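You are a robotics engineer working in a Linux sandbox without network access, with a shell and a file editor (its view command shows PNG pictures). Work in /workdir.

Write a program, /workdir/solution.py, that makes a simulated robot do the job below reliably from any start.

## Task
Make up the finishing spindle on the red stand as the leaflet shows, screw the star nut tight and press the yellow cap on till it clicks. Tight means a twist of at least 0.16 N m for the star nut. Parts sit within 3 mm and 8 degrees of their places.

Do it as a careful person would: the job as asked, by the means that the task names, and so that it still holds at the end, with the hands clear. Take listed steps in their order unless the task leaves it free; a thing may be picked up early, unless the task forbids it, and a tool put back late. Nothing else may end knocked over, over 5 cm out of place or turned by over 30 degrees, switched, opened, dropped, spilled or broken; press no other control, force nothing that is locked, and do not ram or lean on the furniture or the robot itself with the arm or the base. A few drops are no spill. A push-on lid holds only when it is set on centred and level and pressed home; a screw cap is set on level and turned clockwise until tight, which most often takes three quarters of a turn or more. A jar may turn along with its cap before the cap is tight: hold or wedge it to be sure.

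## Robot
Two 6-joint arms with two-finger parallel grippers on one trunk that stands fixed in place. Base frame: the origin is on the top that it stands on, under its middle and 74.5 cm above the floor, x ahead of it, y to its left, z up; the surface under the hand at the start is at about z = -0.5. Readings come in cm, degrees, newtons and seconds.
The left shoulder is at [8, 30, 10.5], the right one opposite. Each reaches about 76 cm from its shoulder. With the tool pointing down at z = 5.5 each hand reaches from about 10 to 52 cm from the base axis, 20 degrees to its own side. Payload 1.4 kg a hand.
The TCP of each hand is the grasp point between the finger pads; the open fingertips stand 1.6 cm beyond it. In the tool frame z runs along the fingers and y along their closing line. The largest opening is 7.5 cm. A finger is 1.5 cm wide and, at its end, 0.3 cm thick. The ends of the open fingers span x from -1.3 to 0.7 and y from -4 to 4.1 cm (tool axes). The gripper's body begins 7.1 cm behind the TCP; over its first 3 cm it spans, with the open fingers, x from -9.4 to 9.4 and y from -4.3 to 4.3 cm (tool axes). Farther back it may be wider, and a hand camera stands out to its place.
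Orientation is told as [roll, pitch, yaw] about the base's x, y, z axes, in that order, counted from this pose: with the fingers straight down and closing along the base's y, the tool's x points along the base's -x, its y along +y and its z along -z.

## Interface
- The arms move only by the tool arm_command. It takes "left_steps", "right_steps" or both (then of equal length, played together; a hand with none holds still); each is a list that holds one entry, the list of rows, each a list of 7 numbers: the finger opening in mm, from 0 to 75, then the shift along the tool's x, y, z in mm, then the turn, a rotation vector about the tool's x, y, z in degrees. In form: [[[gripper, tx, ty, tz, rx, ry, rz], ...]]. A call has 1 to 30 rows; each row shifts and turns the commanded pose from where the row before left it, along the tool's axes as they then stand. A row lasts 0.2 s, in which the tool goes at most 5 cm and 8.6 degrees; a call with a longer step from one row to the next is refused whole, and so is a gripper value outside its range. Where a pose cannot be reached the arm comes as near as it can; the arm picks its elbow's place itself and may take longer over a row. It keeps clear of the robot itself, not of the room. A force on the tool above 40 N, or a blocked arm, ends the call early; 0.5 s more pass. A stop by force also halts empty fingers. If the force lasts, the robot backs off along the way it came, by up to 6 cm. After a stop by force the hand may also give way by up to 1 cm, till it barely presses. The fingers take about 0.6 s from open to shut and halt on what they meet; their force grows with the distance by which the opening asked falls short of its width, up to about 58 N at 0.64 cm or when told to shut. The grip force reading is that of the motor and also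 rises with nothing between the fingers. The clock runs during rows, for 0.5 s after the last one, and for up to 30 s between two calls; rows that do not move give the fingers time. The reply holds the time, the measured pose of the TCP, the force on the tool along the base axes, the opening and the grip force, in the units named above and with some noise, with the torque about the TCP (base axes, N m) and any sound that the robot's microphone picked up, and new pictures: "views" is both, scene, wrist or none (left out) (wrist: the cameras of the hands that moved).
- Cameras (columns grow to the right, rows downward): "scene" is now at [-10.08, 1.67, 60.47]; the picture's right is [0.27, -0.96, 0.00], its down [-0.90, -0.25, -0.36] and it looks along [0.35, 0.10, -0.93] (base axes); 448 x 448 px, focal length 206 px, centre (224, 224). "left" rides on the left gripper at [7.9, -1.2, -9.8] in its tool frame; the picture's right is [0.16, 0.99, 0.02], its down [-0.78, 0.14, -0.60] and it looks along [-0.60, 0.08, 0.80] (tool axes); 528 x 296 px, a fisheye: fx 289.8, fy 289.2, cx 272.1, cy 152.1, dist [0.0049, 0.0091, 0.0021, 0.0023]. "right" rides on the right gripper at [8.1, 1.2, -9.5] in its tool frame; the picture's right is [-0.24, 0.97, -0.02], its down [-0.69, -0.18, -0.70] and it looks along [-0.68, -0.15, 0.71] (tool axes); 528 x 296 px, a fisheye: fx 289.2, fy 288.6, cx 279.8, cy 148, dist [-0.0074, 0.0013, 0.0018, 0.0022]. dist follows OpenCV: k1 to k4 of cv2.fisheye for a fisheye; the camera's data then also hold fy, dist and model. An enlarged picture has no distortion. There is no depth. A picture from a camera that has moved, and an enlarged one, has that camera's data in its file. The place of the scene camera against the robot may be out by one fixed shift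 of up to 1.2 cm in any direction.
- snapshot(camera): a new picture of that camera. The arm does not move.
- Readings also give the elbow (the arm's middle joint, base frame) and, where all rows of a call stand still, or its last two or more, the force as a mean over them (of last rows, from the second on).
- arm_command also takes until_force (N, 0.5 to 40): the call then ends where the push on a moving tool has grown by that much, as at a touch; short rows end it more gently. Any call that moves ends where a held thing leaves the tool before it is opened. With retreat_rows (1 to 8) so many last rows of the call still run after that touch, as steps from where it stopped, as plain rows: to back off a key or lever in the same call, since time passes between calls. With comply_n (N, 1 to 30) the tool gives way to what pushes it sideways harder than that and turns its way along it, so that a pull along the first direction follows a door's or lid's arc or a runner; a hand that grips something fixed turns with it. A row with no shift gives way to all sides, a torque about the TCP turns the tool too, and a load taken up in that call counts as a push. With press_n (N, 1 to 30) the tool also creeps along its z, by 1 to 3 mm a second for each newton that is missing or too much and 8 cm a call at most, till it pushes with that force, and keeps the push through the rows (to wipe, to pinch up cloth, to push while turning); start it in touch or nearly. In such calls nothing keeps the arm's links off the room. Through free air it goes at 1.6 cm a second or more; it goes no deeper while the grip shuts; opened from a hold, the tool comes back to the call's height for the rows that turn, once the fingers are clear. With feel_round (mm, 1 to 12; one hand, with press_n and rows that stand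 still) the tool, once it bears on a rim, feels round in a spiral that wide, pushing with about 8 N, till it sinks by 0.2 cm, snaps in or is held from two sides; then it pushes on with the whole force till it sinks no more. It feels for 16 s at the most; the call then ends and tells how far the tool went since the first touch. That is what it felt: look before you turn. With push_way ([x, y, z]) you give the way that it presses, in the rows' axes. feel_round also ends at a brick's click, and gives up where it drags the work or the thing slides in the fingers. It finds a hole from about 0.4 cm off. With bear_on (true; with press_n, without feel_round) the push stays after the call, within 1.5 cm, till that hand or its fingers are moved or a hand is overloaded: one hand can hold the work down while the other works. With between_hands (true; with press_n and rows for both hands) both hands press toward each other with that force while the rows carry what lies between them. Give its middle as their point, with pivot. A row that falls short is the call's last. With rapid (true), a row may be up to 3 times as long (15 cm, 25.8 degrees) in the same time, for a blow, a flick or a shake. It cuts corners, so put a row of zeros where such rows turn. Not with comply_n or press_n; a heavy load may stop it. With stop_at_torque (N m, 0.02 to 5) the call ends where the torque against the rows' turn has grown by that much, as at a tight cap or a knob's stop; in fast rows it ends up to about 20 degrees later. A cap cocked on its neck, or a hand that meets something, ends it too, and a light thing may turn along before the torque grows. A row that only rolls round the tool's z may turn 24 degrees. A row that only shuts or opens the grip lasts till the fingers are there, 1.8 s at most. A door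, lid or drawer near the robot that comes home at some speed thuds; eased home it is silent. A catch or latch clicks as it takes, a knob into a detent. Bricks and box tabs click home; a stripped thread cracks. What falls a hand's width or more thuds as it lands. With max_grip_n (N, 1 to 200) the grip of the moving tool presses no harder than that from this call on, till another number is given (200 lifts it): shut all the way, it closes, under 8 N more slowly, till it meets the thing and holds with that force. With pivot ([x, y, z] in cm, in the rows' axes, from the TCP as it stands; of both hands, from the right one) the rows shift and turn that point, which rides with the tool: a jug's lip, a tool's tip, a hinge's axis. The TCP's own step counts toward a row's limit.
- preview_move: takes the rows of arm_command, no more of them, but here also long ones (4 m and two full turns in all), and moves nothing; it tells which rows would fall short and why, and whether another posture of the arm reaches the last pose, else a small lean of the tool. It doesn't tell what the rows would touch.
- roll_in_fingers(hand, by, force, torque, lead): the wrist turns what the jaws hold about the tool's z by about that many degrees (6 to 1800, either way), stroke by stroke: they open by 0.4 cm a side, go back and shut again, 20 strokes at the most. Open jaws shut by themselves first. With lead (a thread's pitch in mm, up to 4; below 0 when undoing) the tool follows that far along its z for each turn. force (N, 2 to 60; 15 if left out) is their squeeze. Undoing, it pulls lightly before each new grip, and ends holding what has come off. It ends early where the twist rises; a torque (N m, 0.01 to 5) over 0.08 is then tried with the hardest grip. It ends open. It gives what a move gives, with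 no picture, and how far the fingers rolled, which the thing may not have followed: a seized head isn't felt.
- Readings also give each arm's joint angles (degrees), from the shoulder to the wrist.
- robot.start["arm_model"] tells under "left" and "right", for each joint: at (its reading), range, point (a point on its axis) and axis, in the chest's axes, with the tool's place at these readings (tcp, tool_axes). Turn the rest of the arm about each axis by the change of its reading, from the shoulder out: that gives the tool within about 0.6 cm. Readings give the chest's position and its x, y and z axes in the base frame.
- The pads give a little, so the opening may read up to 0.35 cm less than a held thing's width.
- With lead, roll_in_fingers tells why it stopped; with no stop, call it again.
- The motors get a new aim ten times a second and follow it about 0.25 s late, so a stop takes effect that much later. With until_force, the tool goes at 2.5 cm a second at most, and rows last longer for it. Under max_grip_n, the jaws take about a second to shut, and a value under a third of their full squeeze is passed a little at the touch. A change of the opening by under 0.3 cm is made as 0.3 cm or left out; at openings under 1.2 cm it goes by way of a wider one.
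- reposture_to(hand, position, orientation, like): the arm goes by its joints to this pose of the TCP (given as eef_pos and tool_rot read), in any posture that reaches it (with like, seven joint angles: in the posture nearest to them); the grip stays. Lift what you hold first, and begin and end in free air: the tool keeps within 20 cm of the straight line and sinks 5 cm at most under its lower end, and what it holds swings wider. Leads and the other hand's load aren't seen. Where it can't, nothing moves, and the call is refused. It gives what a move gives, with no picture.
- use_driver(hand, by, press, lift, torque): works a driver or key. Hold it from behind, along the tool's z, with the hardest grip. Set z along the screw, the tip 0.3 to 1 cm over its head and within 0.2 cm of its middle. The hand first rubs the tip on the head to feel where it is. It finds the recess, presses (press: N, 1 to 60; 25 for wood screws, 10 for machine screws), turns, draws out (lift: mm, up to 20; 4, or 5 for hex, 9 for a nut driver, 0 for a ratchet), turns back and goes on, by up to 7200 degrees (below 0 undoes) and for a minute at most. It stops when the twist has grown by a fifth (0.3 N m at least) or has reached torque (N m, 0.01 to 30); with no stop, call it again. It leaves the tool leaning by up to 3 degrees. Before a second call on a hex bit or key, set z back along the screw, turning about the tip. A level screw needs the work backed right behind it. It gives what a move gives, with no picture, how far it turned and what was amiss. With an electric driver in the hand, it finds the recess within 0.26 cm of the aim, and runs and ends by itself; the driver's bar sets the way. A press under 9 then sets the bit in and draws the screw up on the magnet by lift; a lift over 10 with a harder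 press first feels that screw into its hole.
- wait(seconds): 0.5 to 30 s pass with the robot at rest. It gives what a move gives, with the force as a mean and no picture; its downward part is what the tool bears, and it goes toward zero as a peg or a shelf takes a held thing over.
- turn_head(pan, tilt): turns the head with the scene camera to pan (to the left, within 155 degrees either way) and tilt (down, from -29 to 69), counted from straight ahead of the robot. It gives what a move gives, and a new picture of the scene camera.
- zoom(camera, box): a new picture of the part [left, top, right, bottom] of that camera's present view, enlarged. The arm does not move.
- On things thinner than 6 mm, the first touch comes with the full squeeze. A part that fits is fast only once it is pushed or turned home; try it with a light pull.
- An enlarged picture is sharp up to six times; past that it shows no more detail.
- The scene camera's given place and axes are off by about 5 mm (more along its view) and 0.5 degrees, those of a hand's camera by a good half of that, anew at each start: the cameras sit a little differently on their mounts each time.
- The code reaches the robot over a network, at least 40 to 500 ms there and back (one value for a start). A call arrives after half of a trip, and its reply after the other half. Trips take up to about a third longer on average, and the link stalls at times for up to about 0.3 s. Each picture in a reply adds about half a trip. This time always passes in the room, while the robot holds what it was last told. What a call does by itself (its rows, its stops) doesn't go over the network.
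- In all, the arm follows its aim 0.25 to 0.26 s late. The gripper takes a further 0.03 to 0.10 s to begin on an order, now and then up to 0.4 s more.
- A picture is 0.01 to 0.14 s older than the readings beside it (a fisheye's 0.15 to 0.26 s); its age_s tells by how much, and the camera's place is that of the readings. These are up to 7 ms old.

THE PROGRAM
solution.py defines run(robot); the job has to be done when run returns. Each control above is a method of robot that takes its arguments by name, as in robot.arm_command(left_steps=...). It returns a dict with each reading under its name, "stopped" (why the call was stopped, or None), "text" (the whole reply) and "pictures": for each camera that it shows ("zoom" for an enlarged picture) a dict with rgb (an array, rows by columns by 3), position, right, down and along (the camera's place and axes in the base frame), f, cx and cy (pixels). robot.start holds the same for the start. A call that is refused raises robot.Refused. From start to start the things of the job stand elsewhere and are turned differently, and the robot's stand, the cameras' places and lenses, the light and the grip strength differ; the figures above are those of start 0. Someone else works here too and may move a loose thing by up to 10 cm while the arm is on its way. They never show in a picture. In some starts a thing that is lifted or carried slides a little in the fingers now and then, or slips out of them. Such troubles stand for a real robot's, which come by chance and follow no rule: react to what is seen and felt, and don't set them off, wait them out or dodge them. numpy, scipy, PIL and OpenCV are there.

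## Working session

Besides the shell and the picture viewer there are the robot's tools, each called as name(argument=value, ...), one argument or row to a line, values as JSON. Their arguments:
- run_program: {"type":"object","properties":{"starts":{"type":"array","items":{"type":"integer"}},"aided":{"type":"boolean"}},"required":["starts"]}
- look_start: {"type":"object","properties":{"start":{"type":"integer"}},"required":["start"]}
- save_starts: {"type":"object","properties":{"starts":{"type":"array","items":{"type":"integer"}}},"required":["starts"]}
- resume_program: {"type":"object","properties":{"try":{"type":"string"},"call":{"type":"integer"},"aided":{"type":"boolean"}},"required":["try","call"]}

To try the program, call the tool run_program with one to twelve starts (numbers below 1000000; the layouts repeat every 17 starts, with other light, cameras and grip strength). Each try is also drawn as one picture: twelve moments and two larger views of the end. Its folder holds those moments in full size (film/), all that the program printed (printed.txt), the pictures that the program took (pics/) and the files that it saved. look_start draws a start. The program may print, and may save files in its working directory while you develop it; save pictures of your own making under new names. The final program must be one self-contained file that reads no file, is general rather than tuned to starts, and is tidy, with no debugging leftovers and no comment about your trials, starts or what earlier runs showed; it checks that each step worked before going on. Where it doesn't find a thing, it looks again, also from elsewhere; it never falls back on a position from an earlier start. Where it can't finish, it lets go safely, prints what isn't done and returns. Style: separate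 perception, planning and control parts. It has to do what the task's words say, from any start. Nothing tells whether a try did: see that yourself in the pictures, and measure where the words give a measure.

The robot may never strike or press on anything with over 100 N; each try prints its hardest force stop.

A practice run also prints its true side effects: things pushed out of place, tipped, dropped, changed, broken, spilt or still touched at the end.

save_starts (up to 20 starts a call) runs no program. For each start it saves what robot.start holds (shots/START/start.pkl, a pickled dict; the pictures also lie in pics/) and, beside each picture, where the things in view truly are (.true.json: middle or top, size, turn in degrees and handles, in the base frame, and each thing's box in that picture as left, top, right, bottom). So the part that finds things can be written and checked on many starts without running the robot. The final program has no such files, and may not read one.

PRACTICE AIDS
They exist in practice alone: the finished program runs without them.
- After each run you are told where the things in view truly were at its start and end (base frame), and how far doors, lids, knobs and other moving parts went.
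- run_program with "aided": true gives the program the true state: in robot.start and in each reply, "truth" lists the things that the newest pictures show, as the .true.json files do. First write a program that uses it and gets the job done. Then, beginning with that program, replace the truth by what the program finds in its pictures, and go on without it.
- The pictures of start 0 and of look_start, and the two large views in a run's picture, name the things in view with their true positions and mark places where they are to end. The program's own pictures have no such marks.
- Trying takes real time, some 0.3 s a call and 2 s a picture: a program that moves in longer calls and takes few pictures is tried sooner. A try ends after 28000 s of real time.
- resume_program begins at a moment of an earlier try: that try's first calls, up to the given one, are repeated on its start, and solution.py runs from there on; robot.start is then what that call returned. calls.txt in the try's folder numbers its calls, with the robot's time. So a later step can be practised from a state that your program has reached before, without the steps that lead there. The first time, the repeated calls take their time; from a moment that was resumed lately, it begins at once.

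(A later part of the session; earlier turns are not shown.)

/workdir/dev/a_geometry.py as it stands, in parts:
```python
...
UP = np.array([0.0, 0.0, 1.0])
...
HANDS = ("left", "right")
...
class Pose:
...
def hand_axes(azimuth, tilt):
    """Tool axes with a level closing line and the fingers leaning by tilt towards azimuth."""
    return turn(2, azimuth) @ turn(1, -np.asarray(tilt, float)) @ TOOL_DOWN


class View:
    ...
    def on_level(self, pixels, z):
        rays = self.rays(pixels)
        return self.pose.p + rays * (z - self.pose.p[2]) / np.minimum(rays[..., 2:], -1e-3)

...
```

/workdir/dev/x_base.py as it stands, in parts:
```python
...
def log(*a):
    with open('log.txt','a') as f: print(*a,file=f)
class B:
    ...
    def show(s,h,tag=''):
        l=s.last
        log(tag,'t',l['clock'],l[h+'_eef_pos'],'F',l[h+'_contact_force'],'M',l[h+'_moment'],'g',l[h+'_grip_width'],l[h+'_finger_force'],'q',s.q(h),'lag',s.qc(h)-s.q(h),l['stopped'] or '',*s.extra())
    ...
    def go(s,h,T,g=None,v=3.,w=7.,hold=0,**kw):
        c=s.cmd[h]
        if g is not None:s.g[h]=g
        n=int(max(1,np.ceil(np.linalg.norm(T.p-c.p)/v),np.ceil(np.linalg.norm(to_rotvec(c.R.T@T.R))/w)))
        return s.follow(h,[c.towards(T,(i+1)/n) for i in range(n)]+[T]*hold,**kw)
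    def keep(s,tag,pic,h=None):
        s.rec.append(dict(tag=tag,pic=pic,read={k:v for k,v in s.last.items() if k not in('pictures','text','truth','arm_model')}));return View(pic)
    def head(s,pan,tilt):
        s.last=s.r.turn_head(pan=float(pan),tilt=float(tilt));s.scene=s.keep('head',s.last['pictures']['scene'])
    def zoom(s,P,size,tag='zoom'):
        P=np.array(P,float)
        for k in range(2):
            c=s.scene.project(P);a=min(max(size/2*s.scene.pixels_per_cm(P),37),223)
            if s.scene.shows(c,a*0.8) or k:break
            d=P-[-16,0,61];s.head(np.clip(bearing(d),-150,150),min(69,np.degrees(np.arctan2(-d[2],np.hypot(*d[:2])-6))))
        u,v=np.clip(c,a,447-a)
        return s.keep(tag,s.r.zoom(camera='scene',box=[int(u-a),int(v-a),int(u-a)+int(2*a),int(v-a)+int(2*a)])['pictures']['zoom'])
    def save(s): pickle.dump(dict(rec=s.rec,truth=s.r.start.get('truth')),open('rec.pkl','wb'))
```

```bash
cd /workdir; ls -d runs/*; d=$(ls -d runs/*start6 | tail -1); ls $d; sed -e 's/ g 7.5 0.[0-9]//' -e 's/ M \[[^]]*\]//' $d/log.txt | tr -s ' '; d=$(ls -d runs/*start5 | tail -1); sed -e 's/ g 7.5 0.[0-9]//' $d/log.txt | tr -s ' ' | tail -6
```

```text
runs/002_start0
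runs/003_start1
runs/004_start6
runs/006_start6
runs/007_start5
runs/007_start6
calls.txt
film
film.png
log.txt
pics
printed.txt
solution.py
start t 0.0 [39.88, 29.12, 11.43] F [-0.7, -0.9, 0.3] q [-0.79 24.8 76.71 78.47 1.1 -1.19] lag [0. 0. 0. 0. 0. 0.] 
[0.8, 24.8, 0.0, 76.7, 78.5, 88.9, 1.1]
a t 1.9 [37.84, 25.33, 23.95] F [4.7, 0.1, 5.5] q [-7.92 -4.25 84.99 67.46 0.9 0.32] lag [-0.73 -0.69 0.97 -1.48 -0.17 0.81] left joints allow a turn about the tool's z of: [120.0, -120.0]
wait t 3.6 [37.84, 25.34, 23.94] F [4.0, 0.6, 4.2] q [-7.91 -4.26 85.02 67.44 0.96 0.59] lag [-0.75 -0.68 0.94 -1.46 -0.23 0.54] 
wait t 5.2 [37.84, 25.34, 23.94] F [3.9, 1.4, 5.7] q [-7.91 -4.26 85.02 67.44 0.96 0.59] lag [-0.75 -0.68 0.94 -1.46 -0.23 0.54] 
wait t 6.8 [37.84, 25.34, 23.94] F [4.2, 0.7, 5.1] q [-7.91 -4.26 85.02 67.44 0.96 0.59] lag [-0.75 -0.68 0.94 -1.46 -0.23 0.54] 
wait t 8.5 [37.84, 25.34, 23.94] F [4.3, 1.3, 4.6] q [-7.91 -4.26 85.02 67.44 0.96 0.59] lag [-0.75 -0.68 0.94 -1.46 -0.23 0.54] 
s0.5 t 9.6 [37.85, 25.37, 23.94] F [3.6, -1.1, 4.0] q [-7.87 -4.25 85.01 67.45 0.99 0.79] lag [-0.29 -0.19 0.45 -0.96 0.24 0.83] left joints allow a turn about the tool's z of: [120.0, -120.0]
s1.0 t 10.6 [37.89, 25.56, 23.95] F [1.0, -2.0, 1.9] q [-7.61 -4.21 84.95 67.47 0.99 1.44] lag [-0.05 0.27 0.01 -0.49 0.74 0.69] left joints allow a turn about the tool's z of: [120.0, -120.0]
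s1.5 t 11.7 [37.89, 25.55, 23.94] F [-1.3, -1.5, 0.0] q [-7.53 -4.21 84.97 67.46 1.24 1.67] lag [ 0.38 0.77 -0.51 0.02 0.99 0.95] left joints allow a turn about the tool's z of: [120.0, -120.0]
s2.0 t 12.7 [38.0, 25.74, 23.75] F [-6.3, -1.2, -6.1] q [-6.98 -3.89 85.03 67.41 1.82 2.49] lag [ 0.32 0.95 -1.07 0.58 0.91 0.64] left joints allow a turn about the tool's z of: [120.0, -130.0]
s2.5 t 13.8 [38.2, 25.86, 23.62] F [-6.8, -1.9, -8.0] q [-6.62 -3.21 84.57 67.61 2.14 2.9 ] lag [ 0.46 0.78 -1.11 0.87 1.09 0.73] left joints allow a turn about the tool's z of: [120.0, -130.0]
s3.0 t 14.8 [38.35, 26.06, 23.61] F [-6.3, -1.5, -7.6] q [-5.88 -2.72 84.05 67.89 3.01 3.54] lag [ 0.23 0.78 -1.08 1.09 0.72 0.59] left joints allow a turn about the tool's z of: [120.0, -130.0]
s2.5 t 15.9 [38.34, 26.04, 23.61] F [-4.2, -1.0, -4.7] q [-5.93 -2.73 84.06 67.89 2.99 3.5 ] lag [-0.23 0.3 -0.6 0.59 0.24 0.13] left joints allow a turn about the tool's z of: [120.0, -130.0]
s2.0 t 16.9 [38.31, 25.86, 23.63] F [-0.9, 0.5, -2.3] q [-6.27 -2.74 84.02 67.93 2.92 3.38] lag [-0.39 -0.2 -0.06 0.05 -0.19 -0.25] left joints allow a turn about the tool's z of: [120.0, -130.0]
s1.5 t 18.0 [38.3, 25.84, 23.64] F [2.6, 1.9, 2.5] q [-6.35 -2.85 84.13 67.82 2.83 3.39] lag [-0.81 -0.59 0.33 -0.34 -0.6 -0.76] left joints allow a turn about the tool's z of: [120.0, -120.0]
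s1.0 t 19.0 [38.28, 25.59, 23.64] F [5.2, 2.2, 4.1] q [-6.77 -2.82 84.11 67.81 2.82 3.2 ] lag [-0.89 -1.12 0.85 -0.83 -1.09 -1.07] left joints allow a turn about the tool's z of: [120.0, -120.0]
s0.5 t 20.1 [38.13, 25.3, 23.64] F [7.1, 1.8, 5.8] q [-7.37 -3.06 84.34 67.81 2.61 2.86] lag [-0.79 -1.37 1.12 -1.33 -1.38 -1.23] left joints allow a turn about the tool's z of: [120.0, -120.0]
s0.0 t 21.1 [38.07, 25.13, 23.72] F [6.8, 0.8, 5.8] q [-7.88 -3.58 84.82 67.32 2.07 2.24] lag [-0.78 -1.36 1.14 -1.34 -1.34 -1.11] left joints allow a turn about the tool's z of: [120.0, -120.0]
s-0.5 t 22.2 [37.9, 24.97, 23.81] F [6.2, 1.5, 6.5] q [-8.33 -4.31 85.46 66.88 1.7 1.76] lag [-0.83 -1.13 1. -1.4 -1.47 -1.13] left joints allow a turn about the tool's z of: [120.0, -120.0]
s-1.0 t 23.2 [37.89, 24.72, 23.81] F [5.4, 1.3, 6.0] q [-9. -4.55 85.8 66.46 1.04 1.01] lag [-0.65 -1.38 1.16 -1.48 -1.31 -0.89] left joints allow a turn about the tool's z of: [120.0, -120.0]
s-1.5 t 24.3 [37.83, 24.58, 23.9] F [5.8, 1.9, 6.0] q [-9.52 -5.04 86.22 66.02 0.42 0.49] lag [-0.64 -1.39 1.24 -1.54 -1.19 -0.87] left joints allow a turn about the tool's z of: [120.0, -120.0]
s-2.0 t 25.4 [37.78, 24.41, 23.97] F [6.1, 0.4, 6.5] q [-10.03 -5.41 86.55 65.67 -0.12 -0.03] lag [-0.63 -1.52 1.41 -1.69 -1.15 -0.85] left joints allow a turn about the tool's z of: [120.0, -120.0]
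s-2.5 t 26.4 [37.73, 24.26, 23.97] F [6.5, 0.3, 7.0] q [-10.56 -5.85 87.09 65.16 -0.71 -0.46] lag [-0.6 -1.59 1.37 -1.67 -1.06 -0.91] left joints allow a turn about the tool's z of: [120.0, -120.0]
s-3.0 t 27.7 [37.63, 24.08, 24.09] F [5.1, -1.2, 6.6] q [-11.2 -6.93 88.21 64.04 -1.44 -1.07] lag [-0.46 -1.01 0.75 -1.06 -0.83 -0.81] left joints allow a turn about the tool's z of: [120.0, -120.0]
s-2.5 t 28.7 [37.67, 24.15, 24.07] F [1.6, -0.4, 1.9] q [-10.99 -6.79 88.1 64.11 -1.28 -0.98] lag [-0.17 -0.64 0.36 -0.63 -0.49 -0.39] left joints allow a turn about the tool's z of: [120.0, -120.0]
s-2.0 t 29.8 [37.67, 24.24, 24.07] F [-0.1, -1.5, -0.2] q [-10.82 -6.83 88.13 64.11 -1.24 -0.92] lag [ 0.16 -0.11 -0.17 -0.13 -0.03 0.05] left joints allow a turn about the tool's z of: [120.0, -120.0]
s-1.5 t 30.8 [37.7, 24.29, 24.07] F [-2.7, -1.3, -2.2] q [-10.72 -6.79 88.09 64.11 -1.24 -0.93] lag [ 0.57 0.35 -0.63 0.37 0.47 0.55] left joints allow a turn about the tool's z of: [120.0, -120.0]
s-1.0 t 31.9 [37.74, 24.59, 24.06] F [-5.1, -1.8, -6.9] q [-10.15 -6.83 88.15 64.08 -1.07 -0.54] lag [ 0.49 0.89 -1.19 0.9 0.8 0.66] left joints allow a turn about the tool's z of: [120.0, -120.0]
s-0.5 t 32.9 [37.89, 24.72, 23.9] F [-6.1, -0.9, -8.4] q [-9.71 -6.32 87.94 64.19 -0.68 -0.26] lag [ 0.56 0.88 -1.47 1.29 0.91 0.88] left joints allow a turn about the tool's z of: [120.0, -120.0]
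s0.0 t 34.0 [38.0, 24.99, 23.86] F [-7.6, -1.7, -7.2] q [-9. -5.93 87.57 64.46 -0.06 0.5 ] lag [ 0.34 1. -1.61 1.52 0.8 0.63] left joints allow a turn about the tool's z of: [120.0, -120.0]
wait t 36.6 [37.99, 24.98, 23.86] F [-6.1, -0.3, -6.3] q [-9.02 -5.95 87.58 64.47 -0.08 0.48] lag [ 0.37 1.01 -1.62 1.52 0.81 0.65] 
wait t 39.3 [37.99, 24.98, 23.86] F [-5.8, -1.2, -7.5] q [-9.02 -5.95 87.58 64.47 -0.08 0.48] lag [ 0.37 1.01 -1.62 1.52 0.81 0.65] 
wait t 41.9 [37.99, 24.98, 23.86] F [-5.1, -1.3, -7.5] q [-9.02 -5.95 87.58 64.47 -0.08 0.48] lag [ 0.37 1.01 -1.62 1.52 0.81 0.65] 
22.243926286697388
repost t 42.8 [37.99, 24.98, 23.86] F [-5.9, -1.2, -6.6] q [-9.02 -5.95 87.58 64.47 -0.08 0.48] lag [ 0.37 1.01 -1.62 1.52 0.81 0.65] 
repost t 43.7 [38.18, 24.95, 25.08] F [-5.6, -1.4, -8.0] q [-9.02 -5.12 84.12 66.4 -0.07 0.48] lag [ 0.36 1.12 -1.5 1.99 0.8 0.65] 
repost t 44.6 [37.9, 24.98, 24.6] F [1.9, -2.1, 4.5] q [-9.06 -5.09 84.82 66.76 -0.1 0.45] lag [ 0.4 0.24 0.81 -0.55 0.83 0.67] 
s3.0 t 45.6 [38.39, 26.02, 23.49] F [-6.3, -1.3, -7.1] q [-6.23 -2.66 84.26 67.68 2.32 3.07] lag [ 0.58 0.73 -1.3 1.3 1.41 1.06] left joints allow a turn about the tool's z of: [120.0, -130.0]
s0.0 t 46.6 [38.03, 25.0, 23.75] F [6.7, 1.7, 6.6] q [-8.31 -3.41 84.51 67.64 1.64 2.05] lag [-0.35 -1.52 1.45 -1.65 -0.91 -0.92] left joints allow a turn about the tool's z of: [120.0, -120.0]
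s-3.0 t 47.8 [37.57, 24.04, 24.2] F [6.5, 1.3, 5.3] q [-11.04 -6.85 87.83 64.43 -0.96 -1.1 ] lag [-0.62 -1.09 1.14 -1.45 -1.31 -0.77] left joints allow a turn about the tool's z of: [120.0, -120.0]
s0.0 t 48.8 [38.02, 24.93, 23.87] F [-6.4, -0.2, -7.0] q [-9.33 -5.86 87.48 64.48 -0.6 0.14] lag [ 0.67 0.93 -1.52 1.5 1.33 0.98] left joints allow a turn about the tool's z of: [120.0, -120.0]
25.86262059211731
repost t 50.5 [37.91, 24.96, 24.54] F [1.3, -1.9, 3.9] M [0.02, 0.05, 0.17] q [-9.1 -5.12 85. 66.62 -0.06 0.67] lag [ 0.44 0.27 0.64 -0.4 0.79 0.45] 
s3.0 t 51.8 [38.43, 26.03, 23.7] F [-7.1, -0.3, -6.9] M [0.05, -0.13, 0.14] q [-6.04 -2.57 83.73 67.95 2.74 3.39] lag [ 0.39 0.64 -0.77 1.03 1. 0.73] left joints allow a turn about the tool's z of: [120.0, -130.0]
s0.0 t 53.0 [38.04, 25.03, 23.83] F [6.1, 0.1, 6.1] M [-0.04, 0.15, -0.12] q [-8.18 -3.33 84.24 67.83 1.76 1.9 ] lag [-0.48 -1.61 1.72 -1.85 -1.02 -0.78] left joints allow a turn about the tool's z of: [120.0, -120.0]
s-3.0 t 54.2 [37.39, 24.09, 24.31] F [4.8, 1.1, 6.1] M [0.03, 0.16, -0.14] q [-11.08 -6.95 87.55 65.01 -1.07 -0.98] lag [-0.57 -0.99 1.41 -2.02 -1.2 -0.9 ] left joints allow a turn about the tool's z of: [120.0, -120.0]
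s0.0 t 55.5 [38.01, 25.04, 23.82] F [-5.3, -0.3, -8.3] M [0.02, -0.11, 0.16] q [-8.91 -5.58 87.18 64.89 -0.08 0.49] lag [ 0.26 0.64 -1.22 1.09 0.81 0.64] left joints allow a turn about the tool's z of: [120.0, -120.0]
28.48293113708496
```

```bash
cd /workdir
cat dev/a_geometry.py dev/x_base.py - > solution.py <<'E'
def run(robot):
    b=B(robot);t0=time.time();tr=robot.start['truth'];z0=tr[0]['foot_top_z'][0]
    b.keep('start',robot.start['pictures']['scene'])
    leaf=[t for t in tr if t['name']=='spindle leaflet'][0]
    b.zoom(leaf['centre'],60,'leaf0')
    def tiles(tag):
        for y in (42,0,-42):
            for x in (48,5):
                b.zoom([x,y,0],52,tag)
    tiles('tile0')
    for h in HANDS:
        if h=='right' and leaf['centre'][0]<45: continue
        y=b.kin[h].base[1]
        b.go(h,Pose(np.array([34,y,22.]),hand_axes(0,25)))
        b.go(h,Pose(np.array([24,y,30.]),hand_axes(0,45)));b.show(h,'park')
    tiles('tile1')
    b.head(0,62)
    b.zoom(leaf['centre'],50,'leaf1')
    for t in sorted(tr,key=lambda t:t['centre'][1]):
        if t['name'] in('spindle flange','scouring drum','short spacer','long spacer','star nut','thread cap','calico mop','bristle wheel'):
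            b.zoom(t['centre'],t['size'][0]+5,t['name'])
    b.head(0,62)
    im=b.scene.rgb.astype(float);red=(im[...,0]>1.9*im[...,1])&(im[...,0]>1.5*im[...,2])&(im[...,0]>50)
    lab,n=ndimage.label(red);best=None
    for i in range(1,n+1):
        v,u=np.nonzero(lab==i);P=b.scene.on_level(np.array([u.mean(),v.mean()]),0.5)
        if 10<P[0]<45 and abs(P[1])<35 and (best is None or len(u)>best[0]):best=(len(u),P)
    P=best[1];log('stand',P)
    b.zoom(P+UP*9,28,'stand');b.zoom(P,17,'base');b.zoom(P+UP*16,12,'tip')
    b.save();log(time.time()-t0)
E
```

```text
(no output)
```

run_program(
  starts=[0,1,2,3,4,5,6,7,8,9,11,12],
  aided=true,
)

```text
start 0: the program ran to its end; ended at 19 s after 33 calls; force stops 0; side effects: none; picture: runs/008_start0/film.png
truly, at the start (base frame, cm): spindle flange middle [44.7, 37.1, -0.1], turned 48.0 degrees; scouring drum middle [-1.9, 17.0, 1.3], turned 95.0 degrees; short spacer middle [8.1, 14.9, 0.2], turned -50.0 degrees; bristle wheel middle [69.5, 25.7, 1.3], turned -54.0 degrees; long spacer middle [29.1, 31.2, 0.6], turned 152.0 degrees; calico mop middle [-12.7, -1.2, 1.3], turned -101.0 degrees; spindle flange middle [41.5, 2.8, -0.1], turned -140.0 degrees; star nut middle [32.1, 2.6, 0.5], turned -118.0 degrees; thread cap middle [21.7, 3.6, 0.5], turned -61.0 degrees; spindle leaflet middle [40.5, -13.8, 13.4], turned -170.0 degrees; valet box leaflet middle [37.9, -49.1, 13.4], turned 16.0 degrees
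truly, at the end (base frame, cm): spindle flange middle [44.7, 37.1, -0.1], turned 48.0 degrees; scouring drum middle [-1.9, 17.0, 1.3], turned 95.0 degrees; short spacer middle [8.1, 14.9, 0.2], turned -50.0 degrees; bristle wheel middle [69.5, 25.7, 1.3], turned -54.0 degrees; long spacer middle [29.1, 31.2, 0.6], turned 152.0 degrees; calico mop middle [-12.7, -1.2, 1.3], turned -101.0 degrees; spindle flange middle [41.5, 2.8, -0.1], turned -140.0 degrees; star nut middle [32.1, 2.6, 0.5], turned -118.0 degrees; thread cap middle [21.7, 3.6, 0.5], turned -61.0 degrees; spindle leaflet middle [40.5, -13.8, 13.4], turned -170.0 degrees; valet box leaflet middle [37.9, -49.1, 13.4], turned 16.0 degrees

start 1: the program ran to its end; ended at 22 s after 32 calls; force stops 0; side effects: none; picture: runs/008_start1/film.png
truly, at the start (base frame, cm): spindle flange middle [47.2, 22.3, 0.1], turned -164.0 degrees; scouring drum middle [19.5, -25.4, 1.6], turned 175.0 degrees; short spacer middle [15.3, 22.3, 0.4], turned 17.0 degrees; bristle wheel middle [25.7, -49.4, 1.6], turned -74.0 degrees; long spacer middle [11.5, -8.4, 0.8], turned 55.0 degrees; calico mop middle [18.9, 37.1, 1.6], turned -89.0 degrees; spindle flange middle [33.1, -21.9, 0.1], turned 42.0 degrees; star nut middle [36.5, 20.0, 0.7], turned 122.0 degrees; thread cap middle [28.6, 11.3, 0.7], turned -34.0 degrees; spindle leaflet middle [57.5, -5.9, 13.0], turned -86.0 degrees; burnishing wax tin middle [59.6, -53.8, 2.7], turned -147.0 degrees; sandal footbed middle [43.0, 70.5, 2.8], turned -6.0 degrees
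truly, at the end (base frame, cm): spindle flange middle [47.2, 22.3, 0.1], turned -164.0 degrees; scouring drum middle [19.5, -25.4, 1.6], turned 175.0 degrees; short spacer middle [15.3, 22.3, 0.4], turned 17.0 degrees; bristle wheel middle [25.7, -49.4, 1.6], turned -74.0 degrees; long spacer middle [11.5, -8.4, 0.8], turned 55.0 degrees; calico mop middle [18.9, 37.1, 1.6], turned -89.0 degrees; spindle flange middle [33.1, -21.9, 0.1], turned 42.0 degrees; star nut middle [36.5, 20.0, 0.7], turned 122.0 degrees; thread cap middle [28.6, 11.3, 0.7], turned -34.0 degrees

start 2: the program ran to its end; ended at 20 s after 32 calls; force stops 0; side effects: none; picture: runs/008_start2/film.png
truly, at the start (base frame, cm): spindle flange middle [26.8, -0.7, 0.0], turned -159.0 degrees; scouring drum middle [15.8, -49.9, 1.5], turned 103.0 degrees; short spacer middle [25.2, -38.6, 0.3], turned -122.0 degrees; bristle wheel middle [36.8, -52.1, 1.5], turned 141.0 degrees; long spacer middle [20.0, 14.1, 0.7], turned -60.0 degrees; calico mop middle [39.0, 19.8, 1.5], turned -144.0 degrees; spindle flange middle [21.3, -9.6, 0.0], turned 117.0 degrees; star nut middle [40.0, -12.3, 0.6], turned 67.0 degrees; thread cap middle [12.3, -1.1, 0.6], turned 93.0 degrees; spindle leaflet middle [57.8, -10.8, 12.0], turned -76.0 degrees; sandal footbed middle [30.7, 55.2, 2.4], turned 5.0 degrees; jute platform middle [29.7, 66.2, 1.5], turned 5.0 degrees; parts board middle [30.9, 66.3, 1.3], turned -85.0 degrees; sole cement tin middle [77.8, 40.7, 4.8], turned 152.0 degrees
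truly, at the end (base frame, cm): spindle flange middle [26.8, -0.7, 0.0], turned -159.0 degrees; scouring drum middle [15.8, -49.9, 1.5], turned 103.0 degrees; short spacer middle [25.2, -38.6, 0.3], turned -122.0 degrees; bristle wheel middle [36.8, -52.1, 1.5], turned 141.0 degrees; long spacer middle [20.0, 14.1, 0.7], turned -60.0 degrees; calico mop middle [39.0, 19.8, 1.5], turned -144.0 degrees; spindle flange middle [21.3, -9.6, 0.0], turned 117.0 degrees; star nut middle [40.0, -12.3, 0.6], turned 67.0 degrees; thread cap middle [12.3, -1.1, 0.6], turned 93.0 degrees; sandal footbed middle [30.7, 55.2, 2.4], turned 5.0 degrees; spindle leaflet middle [57.8, -10.8, 12.0], turned -76.0 degrees

start 3: the program ran to its end; ended at 22 s after 32 calls; force stops 0; side effects: none; picture: runs/008_start3/film.png
truly, at the start (base frame, cm): spindle flange middle [14.4, 11.5, -0.3], turned -82.0 degrees; scouring drum middle [14.7, -7.6, 1.1], turned -62.0 degrees; short spacer middle [37.2, 21.5, -0.1], turned -72.0 degrees; bristle wheel middle [14.1, 54.7, 1.1], turned -75.0 degrees; long spacer middle [25.3, 27.2, 0.3], turned -38.0 degrees; calico mop middle [29.7, -31.8, 1.1], turned -121.0 degrees; spindle flange middle [31.2, -8.8, -0.3], turned -137.0 degrees; star nut middle [32.8, -0.8, 0.2], turned 54.0 degrees; thread cap middle [31.5, 38.3, 0.2], turned 164.0 degrees; spindle leaflet middle [58.4, 19.2, 12.5], turned -93.0 degrees; burnishing wax tin middle [55.2, -39.5, 2.2], turned -132.0 degrees; oddments tray middle [13.5, -62.0, 0.4], turned -129.0 degrees
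truly, at the end (base frame, cm): spindle flange middle [14.4, 11.5, -0.3], turned -82.0 degrees; scouring drum middle [14.7, -7.6, 1.1], turned -62.0 degrees; short spacer middle [37.2, 21.5, -0.1], turned -72.0 degrees; bristle wheel middle [14.1, 54.7, 1.1], turned -75.0 degrees; long spacer middle [25.3, 27.2, 0.3], turned -38.0 degrees; calico mop middle [29.7, -31.8, 1.1], turned -121.0 degrees; spindle flange middle [31.2, -8.8, -0.3], turned -137.0 degrees; star nut middle [32.8, -0.8, 0.2], turned 54.0 degrees; thread cap middle [31.5, 38.3, 0.2], turned 164.0 degrees; spindle leaflet middle [58.4, 19.2, 12.5], turned -93.0 degrees; burnishing wax tin middle [55.2, -39.5, 2.2], turned -132.0 degrees

start 4: the program ran to its end; ended at 15 s after 32 calls; force stops 0; side effects: none; picture: runs/008_start4/film.png
truly, at the start (base frame, cm): spindle flange middle [38.4, -10.2, 0.3], turned -120.0 degrees; scouring drum middle [36.6, -48.5, 1.8], turned -94.0 degrees; short spacer middle [12.4, -50.5, 0.6], turned 146.0 degrees; bristle wheel middle [27.9, 17.7, 1.8], turned 1.0 degrees; long spacer middle [36.4, -17.9, 1.0], turned 82.0 degrees; calico mop middle [16.8, -62.5, 1.8], turned 35.0 degrees; spindle flange middle [35.8, -34.6, 0.3], turned -179.0 degrees; star nut middle [15.2, 7.6, 0.9], turned -66.0 degrees; thread cap middle [27.2, -1.5, 0.9], turned -46.0 degrees; spindle leaflet middle [56.1, -16.3, 14.2], turned -91.0 degrees; sandal footbed middle [39.2, 56.0, 2.8], turned -2.0 degrees; jute platform middle [39.7, 67.8, 1.9], turned -2.0 degrees; parts board middle [40.9, 67.7, 1.7], turned -92.0 degrees; burnishing wax tin middle [65.2, -63.1, 2.7], turned -122.0 degrees
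truly, at the end (base frame, cm): spindle flange middle [38.4, -10.2, 0.3], turned -120.0 degrees; scouring drum middle [36.6, -48.5, 1.8], turned -94.0 degrees; short spacer middle [12.4, -50.5, 0.6], turned 146.0 degrees; bristle wheel middle [27.9, 17.7, 1.8], turned 1.0 degrees; long spacer middle [36.4, -17.9, 1.0], turned 82.0 degrees; calico mop middle [16.8, -62.5, 1.8], turned 35.0 degrees; spindle flange middle [35.8, -34.6, 0.3], turned -179.0 degrees; star nut middle [15.2, 7.6, 0.9], turned -66.0 degrees; thread cap middle [27.2, -1.5, 0.9], turned -46.0 degrees; spindle leaflet middle [56.1, -16.3, 14.2], turned -91.0 degrees; sandal footbed middle [39.2, 56.0, 2.8], turned -2.0 degrees

start 5: the program ran to its end; ended at 23 s after 32 calls; force stops 0; side effects: none; picture: runs/008_start5/film.png
truly, at the start (base frame, cm): spindle flange middle [29.4, 16.0, -0.3], turned -117.0 degrees; scouring drum middle [16.6, -18.2, 1.1], turned 147.0 degrees; short spacer middle [38.3, 3.2, 0.0], turned 30.0 degrees; bristle wheel middle [38.9, -48.4, 1.1], turned -119.0 degrees; long spacer middle [30.5, -27.1, 0.4], turned -43.0 degrees; calico mop middle [29.1, 32.1, 1.1], turned -6.0 degrees; spindle flange middle [9.8, -9.1, -0.3], turned 32.0 degrees; star nut middle [41.6, -21.3, 0.3], turned 107.0 degrees; thread cap middle [8.2, 9.8, 0.3], turned -66.0 degrees; spindle leaflet middle [58.4, 0.0, 11.6], turned -94.0 degrees; sandal footbed middle [30.8, 65.5, 2.4], turned 4.0 degrees; sole cement tin middle [76.2, 54.4, 4.5], turned 73.0 degrees
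truly, at the end (base frame, cm): spindle flange middle [29.4, 16.0, -0.3], turned -117.0 degrees; scouring drum middle [16.6, -18.2, 1.1], turned 147.0 degrees; short spacer middle [38.3, 3.2, 0.0], turned 30.0 degrees; bristle wheel middle [38.9, -48.4, 1.1], turned -119.0 degrees; long spacer middle [30.5, -27.1, 0.4], turned -43.0 degrees; calico mop middle [29.1, 32.1, 1.1], turned -6.0 degrees; spindle flange middle [9.8, -9.1, -0.3], turned 32.0 degrees; star nut middle [41.6, -21.3, 0.3], turned 107.0 degrees

start 6: the program ran to its end; ended at 29 s after 39 calls; force stops 0; side effects: none; picture: runs/008_start6/film.png
truly, at the start (base frame, cm): spindle flange middle [21.7, -0.1, -0.4], turned 127.0 degrees; scouring drum middle [11.0, 15.1, 1.1], turned -63.0 degrees; short spacer middle [32.7, 30.9, -0.1], turned -92.0 degrees; bristle wheel middle [43.6, -54.9, 1.1], turned 56.0 degrees; long spacer middle [30.1, 12.2, 0.3], turned 30.0 degrees; calico mop middle [48.4, -33.1, 1.1], turned 177.0 degrees; spindle flange middle [37.7, -13.8, -0.4], turned 129.0 degrees; star nut middle [29.7, 21.7, 0.2], turned 102.0 degrees; thread cap middle [42.6, -19.9, 0.2], turned -67.0 degrees; spindle leaflet middle [56.1, -4.6, 11.5], turned -91.0 degrees; sandal footbed middle [21.0, 62.7, 2.0], turned -16.0 degrees; burnishing wax tin middle [68.2, -61.1, 2.0], turned -153.0 degrees; sole cement tin middle [79.3, 48.4, 4.6], turned 80.0 degrees
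truly, at the end (base frame, cm): spindle flange middle [21.7, -0.1, -0.4], turned 127.0 degrees; scouring drum middle [11.0, 15.1, 1.1], turned -63.0 degrees; short spacer middle [32.7, 30.9, -0.1], turned -92.0 degrees; bristle wheel middle [43.6, -54.9, 1.1], turned 56.0 degrees; long spacer middle [30.1, 12.2, 0.3], turned 30.0 degrees; calico mop middle [48.4, -33.1, 1.1], turned 177.0 degrees; spindle flange middle [37.7, -13.8, -0.4], turned 129.0 degrees; star nut middle [29.7, 21.7, 0.2], turned 102.0 degrees; thread cap middle [42.6, -19.9, 0.2], turned -67.0 degrees; sandal footbed middle [21.0, 62.7, 2.0], turned -16.0 degrees

start 7: the program ran to its end; ended at 32 s after 36 calls; force stops 0; side effects: none; picture: runs/008_start7/film.png
truly, at the start (base frame, cm): spindle flange middle [28.4, 22.8, -0.6], turned 51.0 degrees; scouring drum middle [8.3, -13.9, 0.9], turned -34.0 degrees; short spacer middle [26.1, -2.9, -0.3], turned 73.0 degrees; bristle wheel middle [33.4, 54.1, 0.9], turned 117.0 degrees; long spacer middle [31.0, 37.4, 0.1], turned 122.0 degrees; calico mop middle [32.4, -14.4, 0.9], turned 32.0 degrees; spindle flange middle [36.5, 0.7, -0.6], turned 21.0 degrees; star nut middle [16.9, 2.7, 0.0], turned -111.0 degrees; thread cap middle [23.1, 34.7, 0.0], turned 27.0 degrees; spindle leaflet middle [59.7, 15.8, 12.2], turned -106.0 degrees; burnishing wax tin middle [65.7, -46.8, 2.1], turned -134.0 degrees
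truly, at the end (base frame, cm): spindle flange middle [28.4, 22.8, -0.6], turned 51.0 degrees; scouring drum middle [8.3, -13.9, 0.9], turned -34.0 degrees; short spacer middle [26.1, -2.9, -0.3], turned 73.0 degrees; bristle wheel middle [33.4, 54.1, 0.9], turned 117.0 degrees; long spacer middle [31.0, 37.4, 0.1], turned 122.0 degrees; calico mop middle [32.4, -14.4, 0.9], turned 32.0 degrees; spindle flange middle [36.5, 0.7, -0.6], turned 21.0 degrees; star nut middle [16.9, 2.7, 0.0], turned -111.0 degrees; thread cap middle [23.1, 34.7, 0.0], turned 27.0 degrees; spindle leaflet middle [59.7, 15.8, 12.2], turned -106.0 degrees

start 8: the program ran to its end; ended at 22 s after 37 calls; force stops 0; side effects: none; picture: runs/008_start8/film.png
truly, at the start (base frame, cm): spindle flange middle [29.2, 10.6, 0.1], turned -155.0 degrees; scouring drum middle [30.3, -54.7, 1.6], turned -59.0 degrees; short spacer middle [13.4, -23.6, 0.4], turned -166.0 degrees; bristle wheel middle [24.4, 37.4, 1.6], turned -35.0 degrees; long spacer middle [16.4, 4.7, 0.8], turned -21.0 degrees; calico mop middle [31.8, -36.4, 1.6], turned 51.0 degrees; spindle flange middle [30.7, -23.0, 0.1], turned 117.0 degrees; star nut middle [32.8, 1.1, 0.7], turned 81.0 degrees; thread cap middle [12.0, 11.8, 0.7], turned 90.0 degrees; spindle leaflet middle [55.6, -3.9, 12.4], turned -102.0 degrees; sandal footbed middle [43.4, 61.0, 2.8], turned 11.0 degrees; burnishing wax tin middle [58.5, -57.3, 2.7], turned -135.0 degrees; jute platform middle [41.0, 72.8, 1.8], turned 11.0 degrees
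truly, at the end (base frame, cm): spindle flange middle [29.2, 10.6, 0.1], turned -155.0 degrees; scouring drum middle [30.3, -54.7, 1.6], turned -59.0 degrees; short spacer middle [13.4, -23.6, 0.4], turned -166.0 degrees; bristle wheel middle [24.4, 37.4, 1.6], turned -35.0 degrees; long spacer middle [16.4, 4.7, 0.8], turned -21.0 degrees; calico mop middle [31.8, -36.4, 1.6], turned 51.0 degrees; spindle flange middle [30.7, -23.0, 0.1], turned 117.0 degrees; star nut middle [32.8, 1.1, 0.7], turned 81.0 degrees; thread cap middle [12.0, 11.8, 0.7], turned 90.0 degrees

start 9: the program ran to its end; ended at 29 s after 32 calls; force stops 0; side effects: none; picture: runs/008_start9/film.png
truly, at the start (base frame, cm): spindle flange middle [20.0, -13.8, -0.3], turned 158.0 degrees; scouring drum middle [46.6, -49.6, 1.1], turned 24.0 degrees; short spacer middle [10.5, -1.3, -0.1], turned 58.0 degrees; bristle wheel middle [30.2, 22.8, 1.1], turned 109.0 degrees; long spacer middle [37.9, 1.4, 0.3], turned -139.0 degrees; calico mop middle [32.5, -35.7, 1.1], turned 45.0 degrees; spindle flange middle [16.8, -26.3, -0.3], turned 66.0 degrees; star nut middle [23.8, 11.1, 0.2], turned -109.0 degrees; thread cap middle [23.8, 5.7, 0.2], turned 7.0 degrees; spindle leaflet middle [53.8, 5.8, 12.5], turned -90.0 degrees; burnishing wax tin middle [66.9, -45.7, 2.3], turned -101.0 degrees
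truly, at the end (base frame, cm): spindle flange middle [20.0, -13.8, -0.3], turned 158.0 degrees; scouring drum middle [46.6, -49.6, 1.1], turned 24.0 degrees; short spacer middle [10.5, -1.3, -0.1], turned 58.0 degrees; bristle wheel middle [30.2, 22.8, 1.1], turned 109.0 degrees; long spacer middle [37.9, 1.4, 0.3], turned -139.0 degrees; calico mop middle [32.5, -35.7, 1.1], turned 45.0 degrees; spindle flange middle [16.8, -26.3, -0.3], turned 66.0 degrees; star nut middle [23.8, 11.1, 0.2], turned -109.0 degrees; thread cap middle [23.8, 5.7, 0.2], turned 7.0 degrees; spindle leaflet middle [53.8, 5.8, 12.5], turned -90.0 degrees

start 11: the program ran to its end; ended at 33 s after 37 calls; force stops 0; side effects: none; picture: runs/008_start11/film.png
truly, at the start (base frame, cm): spindle flange middle [36.9, 15.6, -0.1], turned -109.0 degrees; scouring drum middle [25.7, -26.7, 1.3], turned 179.0 degrees; short spacer middle [11.0, -18.0, 0.1], turned -36.0 degrees; bristle wheel middle [39.4, 37.0, 1.3], turned -61.0 degrees; long spacer middle [29.7, 39.3, 0.5], turned -57.0 degrees; calico mop middle [23.1, -43.6, 1.3], turned 167.0 degrees; spindle flange middle [35.6, -11.0, -0.1], turned -19.0 degrees; star nut middle [25.3, 25.1, 0.4], turned -81.0 degrees; thread cap middle [13.7, 1.6, 0.4], turned 8.0 degrees; spindle leaflet middle [55.2, -14.6, 11.8], turned -83.0 degrees; burnishing wax tin middle [60.3, -51.4, 2.2], turned -123.0 degrees; sandal footbed middle [43.6, 70.2, 2.4], turned -6.0 degrees
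truly, at the end (base frame, cm): spindle flange middle [36.9, 15.6, -0.1], turned -109.0 degrees; scouring drum middle [25.7, -26.7, 1.3], turned 179.0 degrees; short spacer middle [11.0, -18.0, 0.1], turned -36.0 degrees; bristle wheel middle [39.4, 37.0, 1.3], turned -61.0 degrees; long spacer middle [29.7, 39.3, 0.5], turned -57.0 degrees; calico mop middle [23.1, -43.6, 1.3], turned 167.0 degrees; spindle flange middle [35.6, -11.0, -0.1], turned -19.0 degrees; star nut middle [25.3, 25.1, 0.4], turned -81.0 degrees; thread cap middle [13.7, 1.6, 0.4], turned 8.0 degrees; spindle leaflet middle [55.2, -14.6, 11.8], turned -83.0 degrees

start 12: the program ran to its end; ended at 11 s after 32 calls; force stops 0; side effects: none; picture: runs/008_start12/film.png
truly, at the start (base frame, cm): spindle flange middle [19.5, -19.1, -0.1], turned 173.0 degrees; scouring drum middle [39.0, -23.0, 1.2], turned -128.0 degrees; short spacer middle [24.8, 10.0, 0.1], turned -64.0 degrees; bristle wheel middle [37.1, 47.1, 1.2], turned 11.0 degrees; long spacer middle [36.1, 3.1, 0.5], turned 84.0 degrees; calico mop middle [43.7, -41.3, 1.2], turned -78.0 degrees; spindle flange middle [26.0, -32.7, -0.1], turned -100.0 degrees; star nut middle [14.7, 21.8, 0.4], turned -40.0 degrees; thread cap middle [31.4, 8.0, 0.4], turned 105.0 degrees; spindle leaflet middle [57.5, -10.1, 11.8], turned -84.0 degrees; burnishing wax tin middle [62.6, -47.7, 2.7], turned -48.0 degrees; sandal footbed middle [33.5, 72.4, 2.6], turned 2.0 degrees
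truly, at the end (base frame, cm): spindle flange middle [19.5, -19.1, -0.1], turned 173.0 degrees; scouring drum middle [39.0, -23.0, 1.2], turned -128.0 degrees; short spacer middle [24.8, 10.0, 0.1], turned -64.0 degrees; bristle wheel middle [37.1, 47.1, 1.2], turned 11.0 degrees; long spacer middle [36.1, 3.1, 0.5], turned 84.0 degrees; calico mop middle [43.7, -41.3, 1.2], turned -78.0 degrees; spindle flange middle [26.0, -32.7, -0.1], turned -100.0 degrees; star nut middle [14.7, 21.8, 0.4], turned -40.0 degrees; thread cap middle [31.4, 8.0, 0.4], turned 105.0 degrees; spindle leaflet middle [57.5, -10.1, 11.8], turned -84.0 degrees
```

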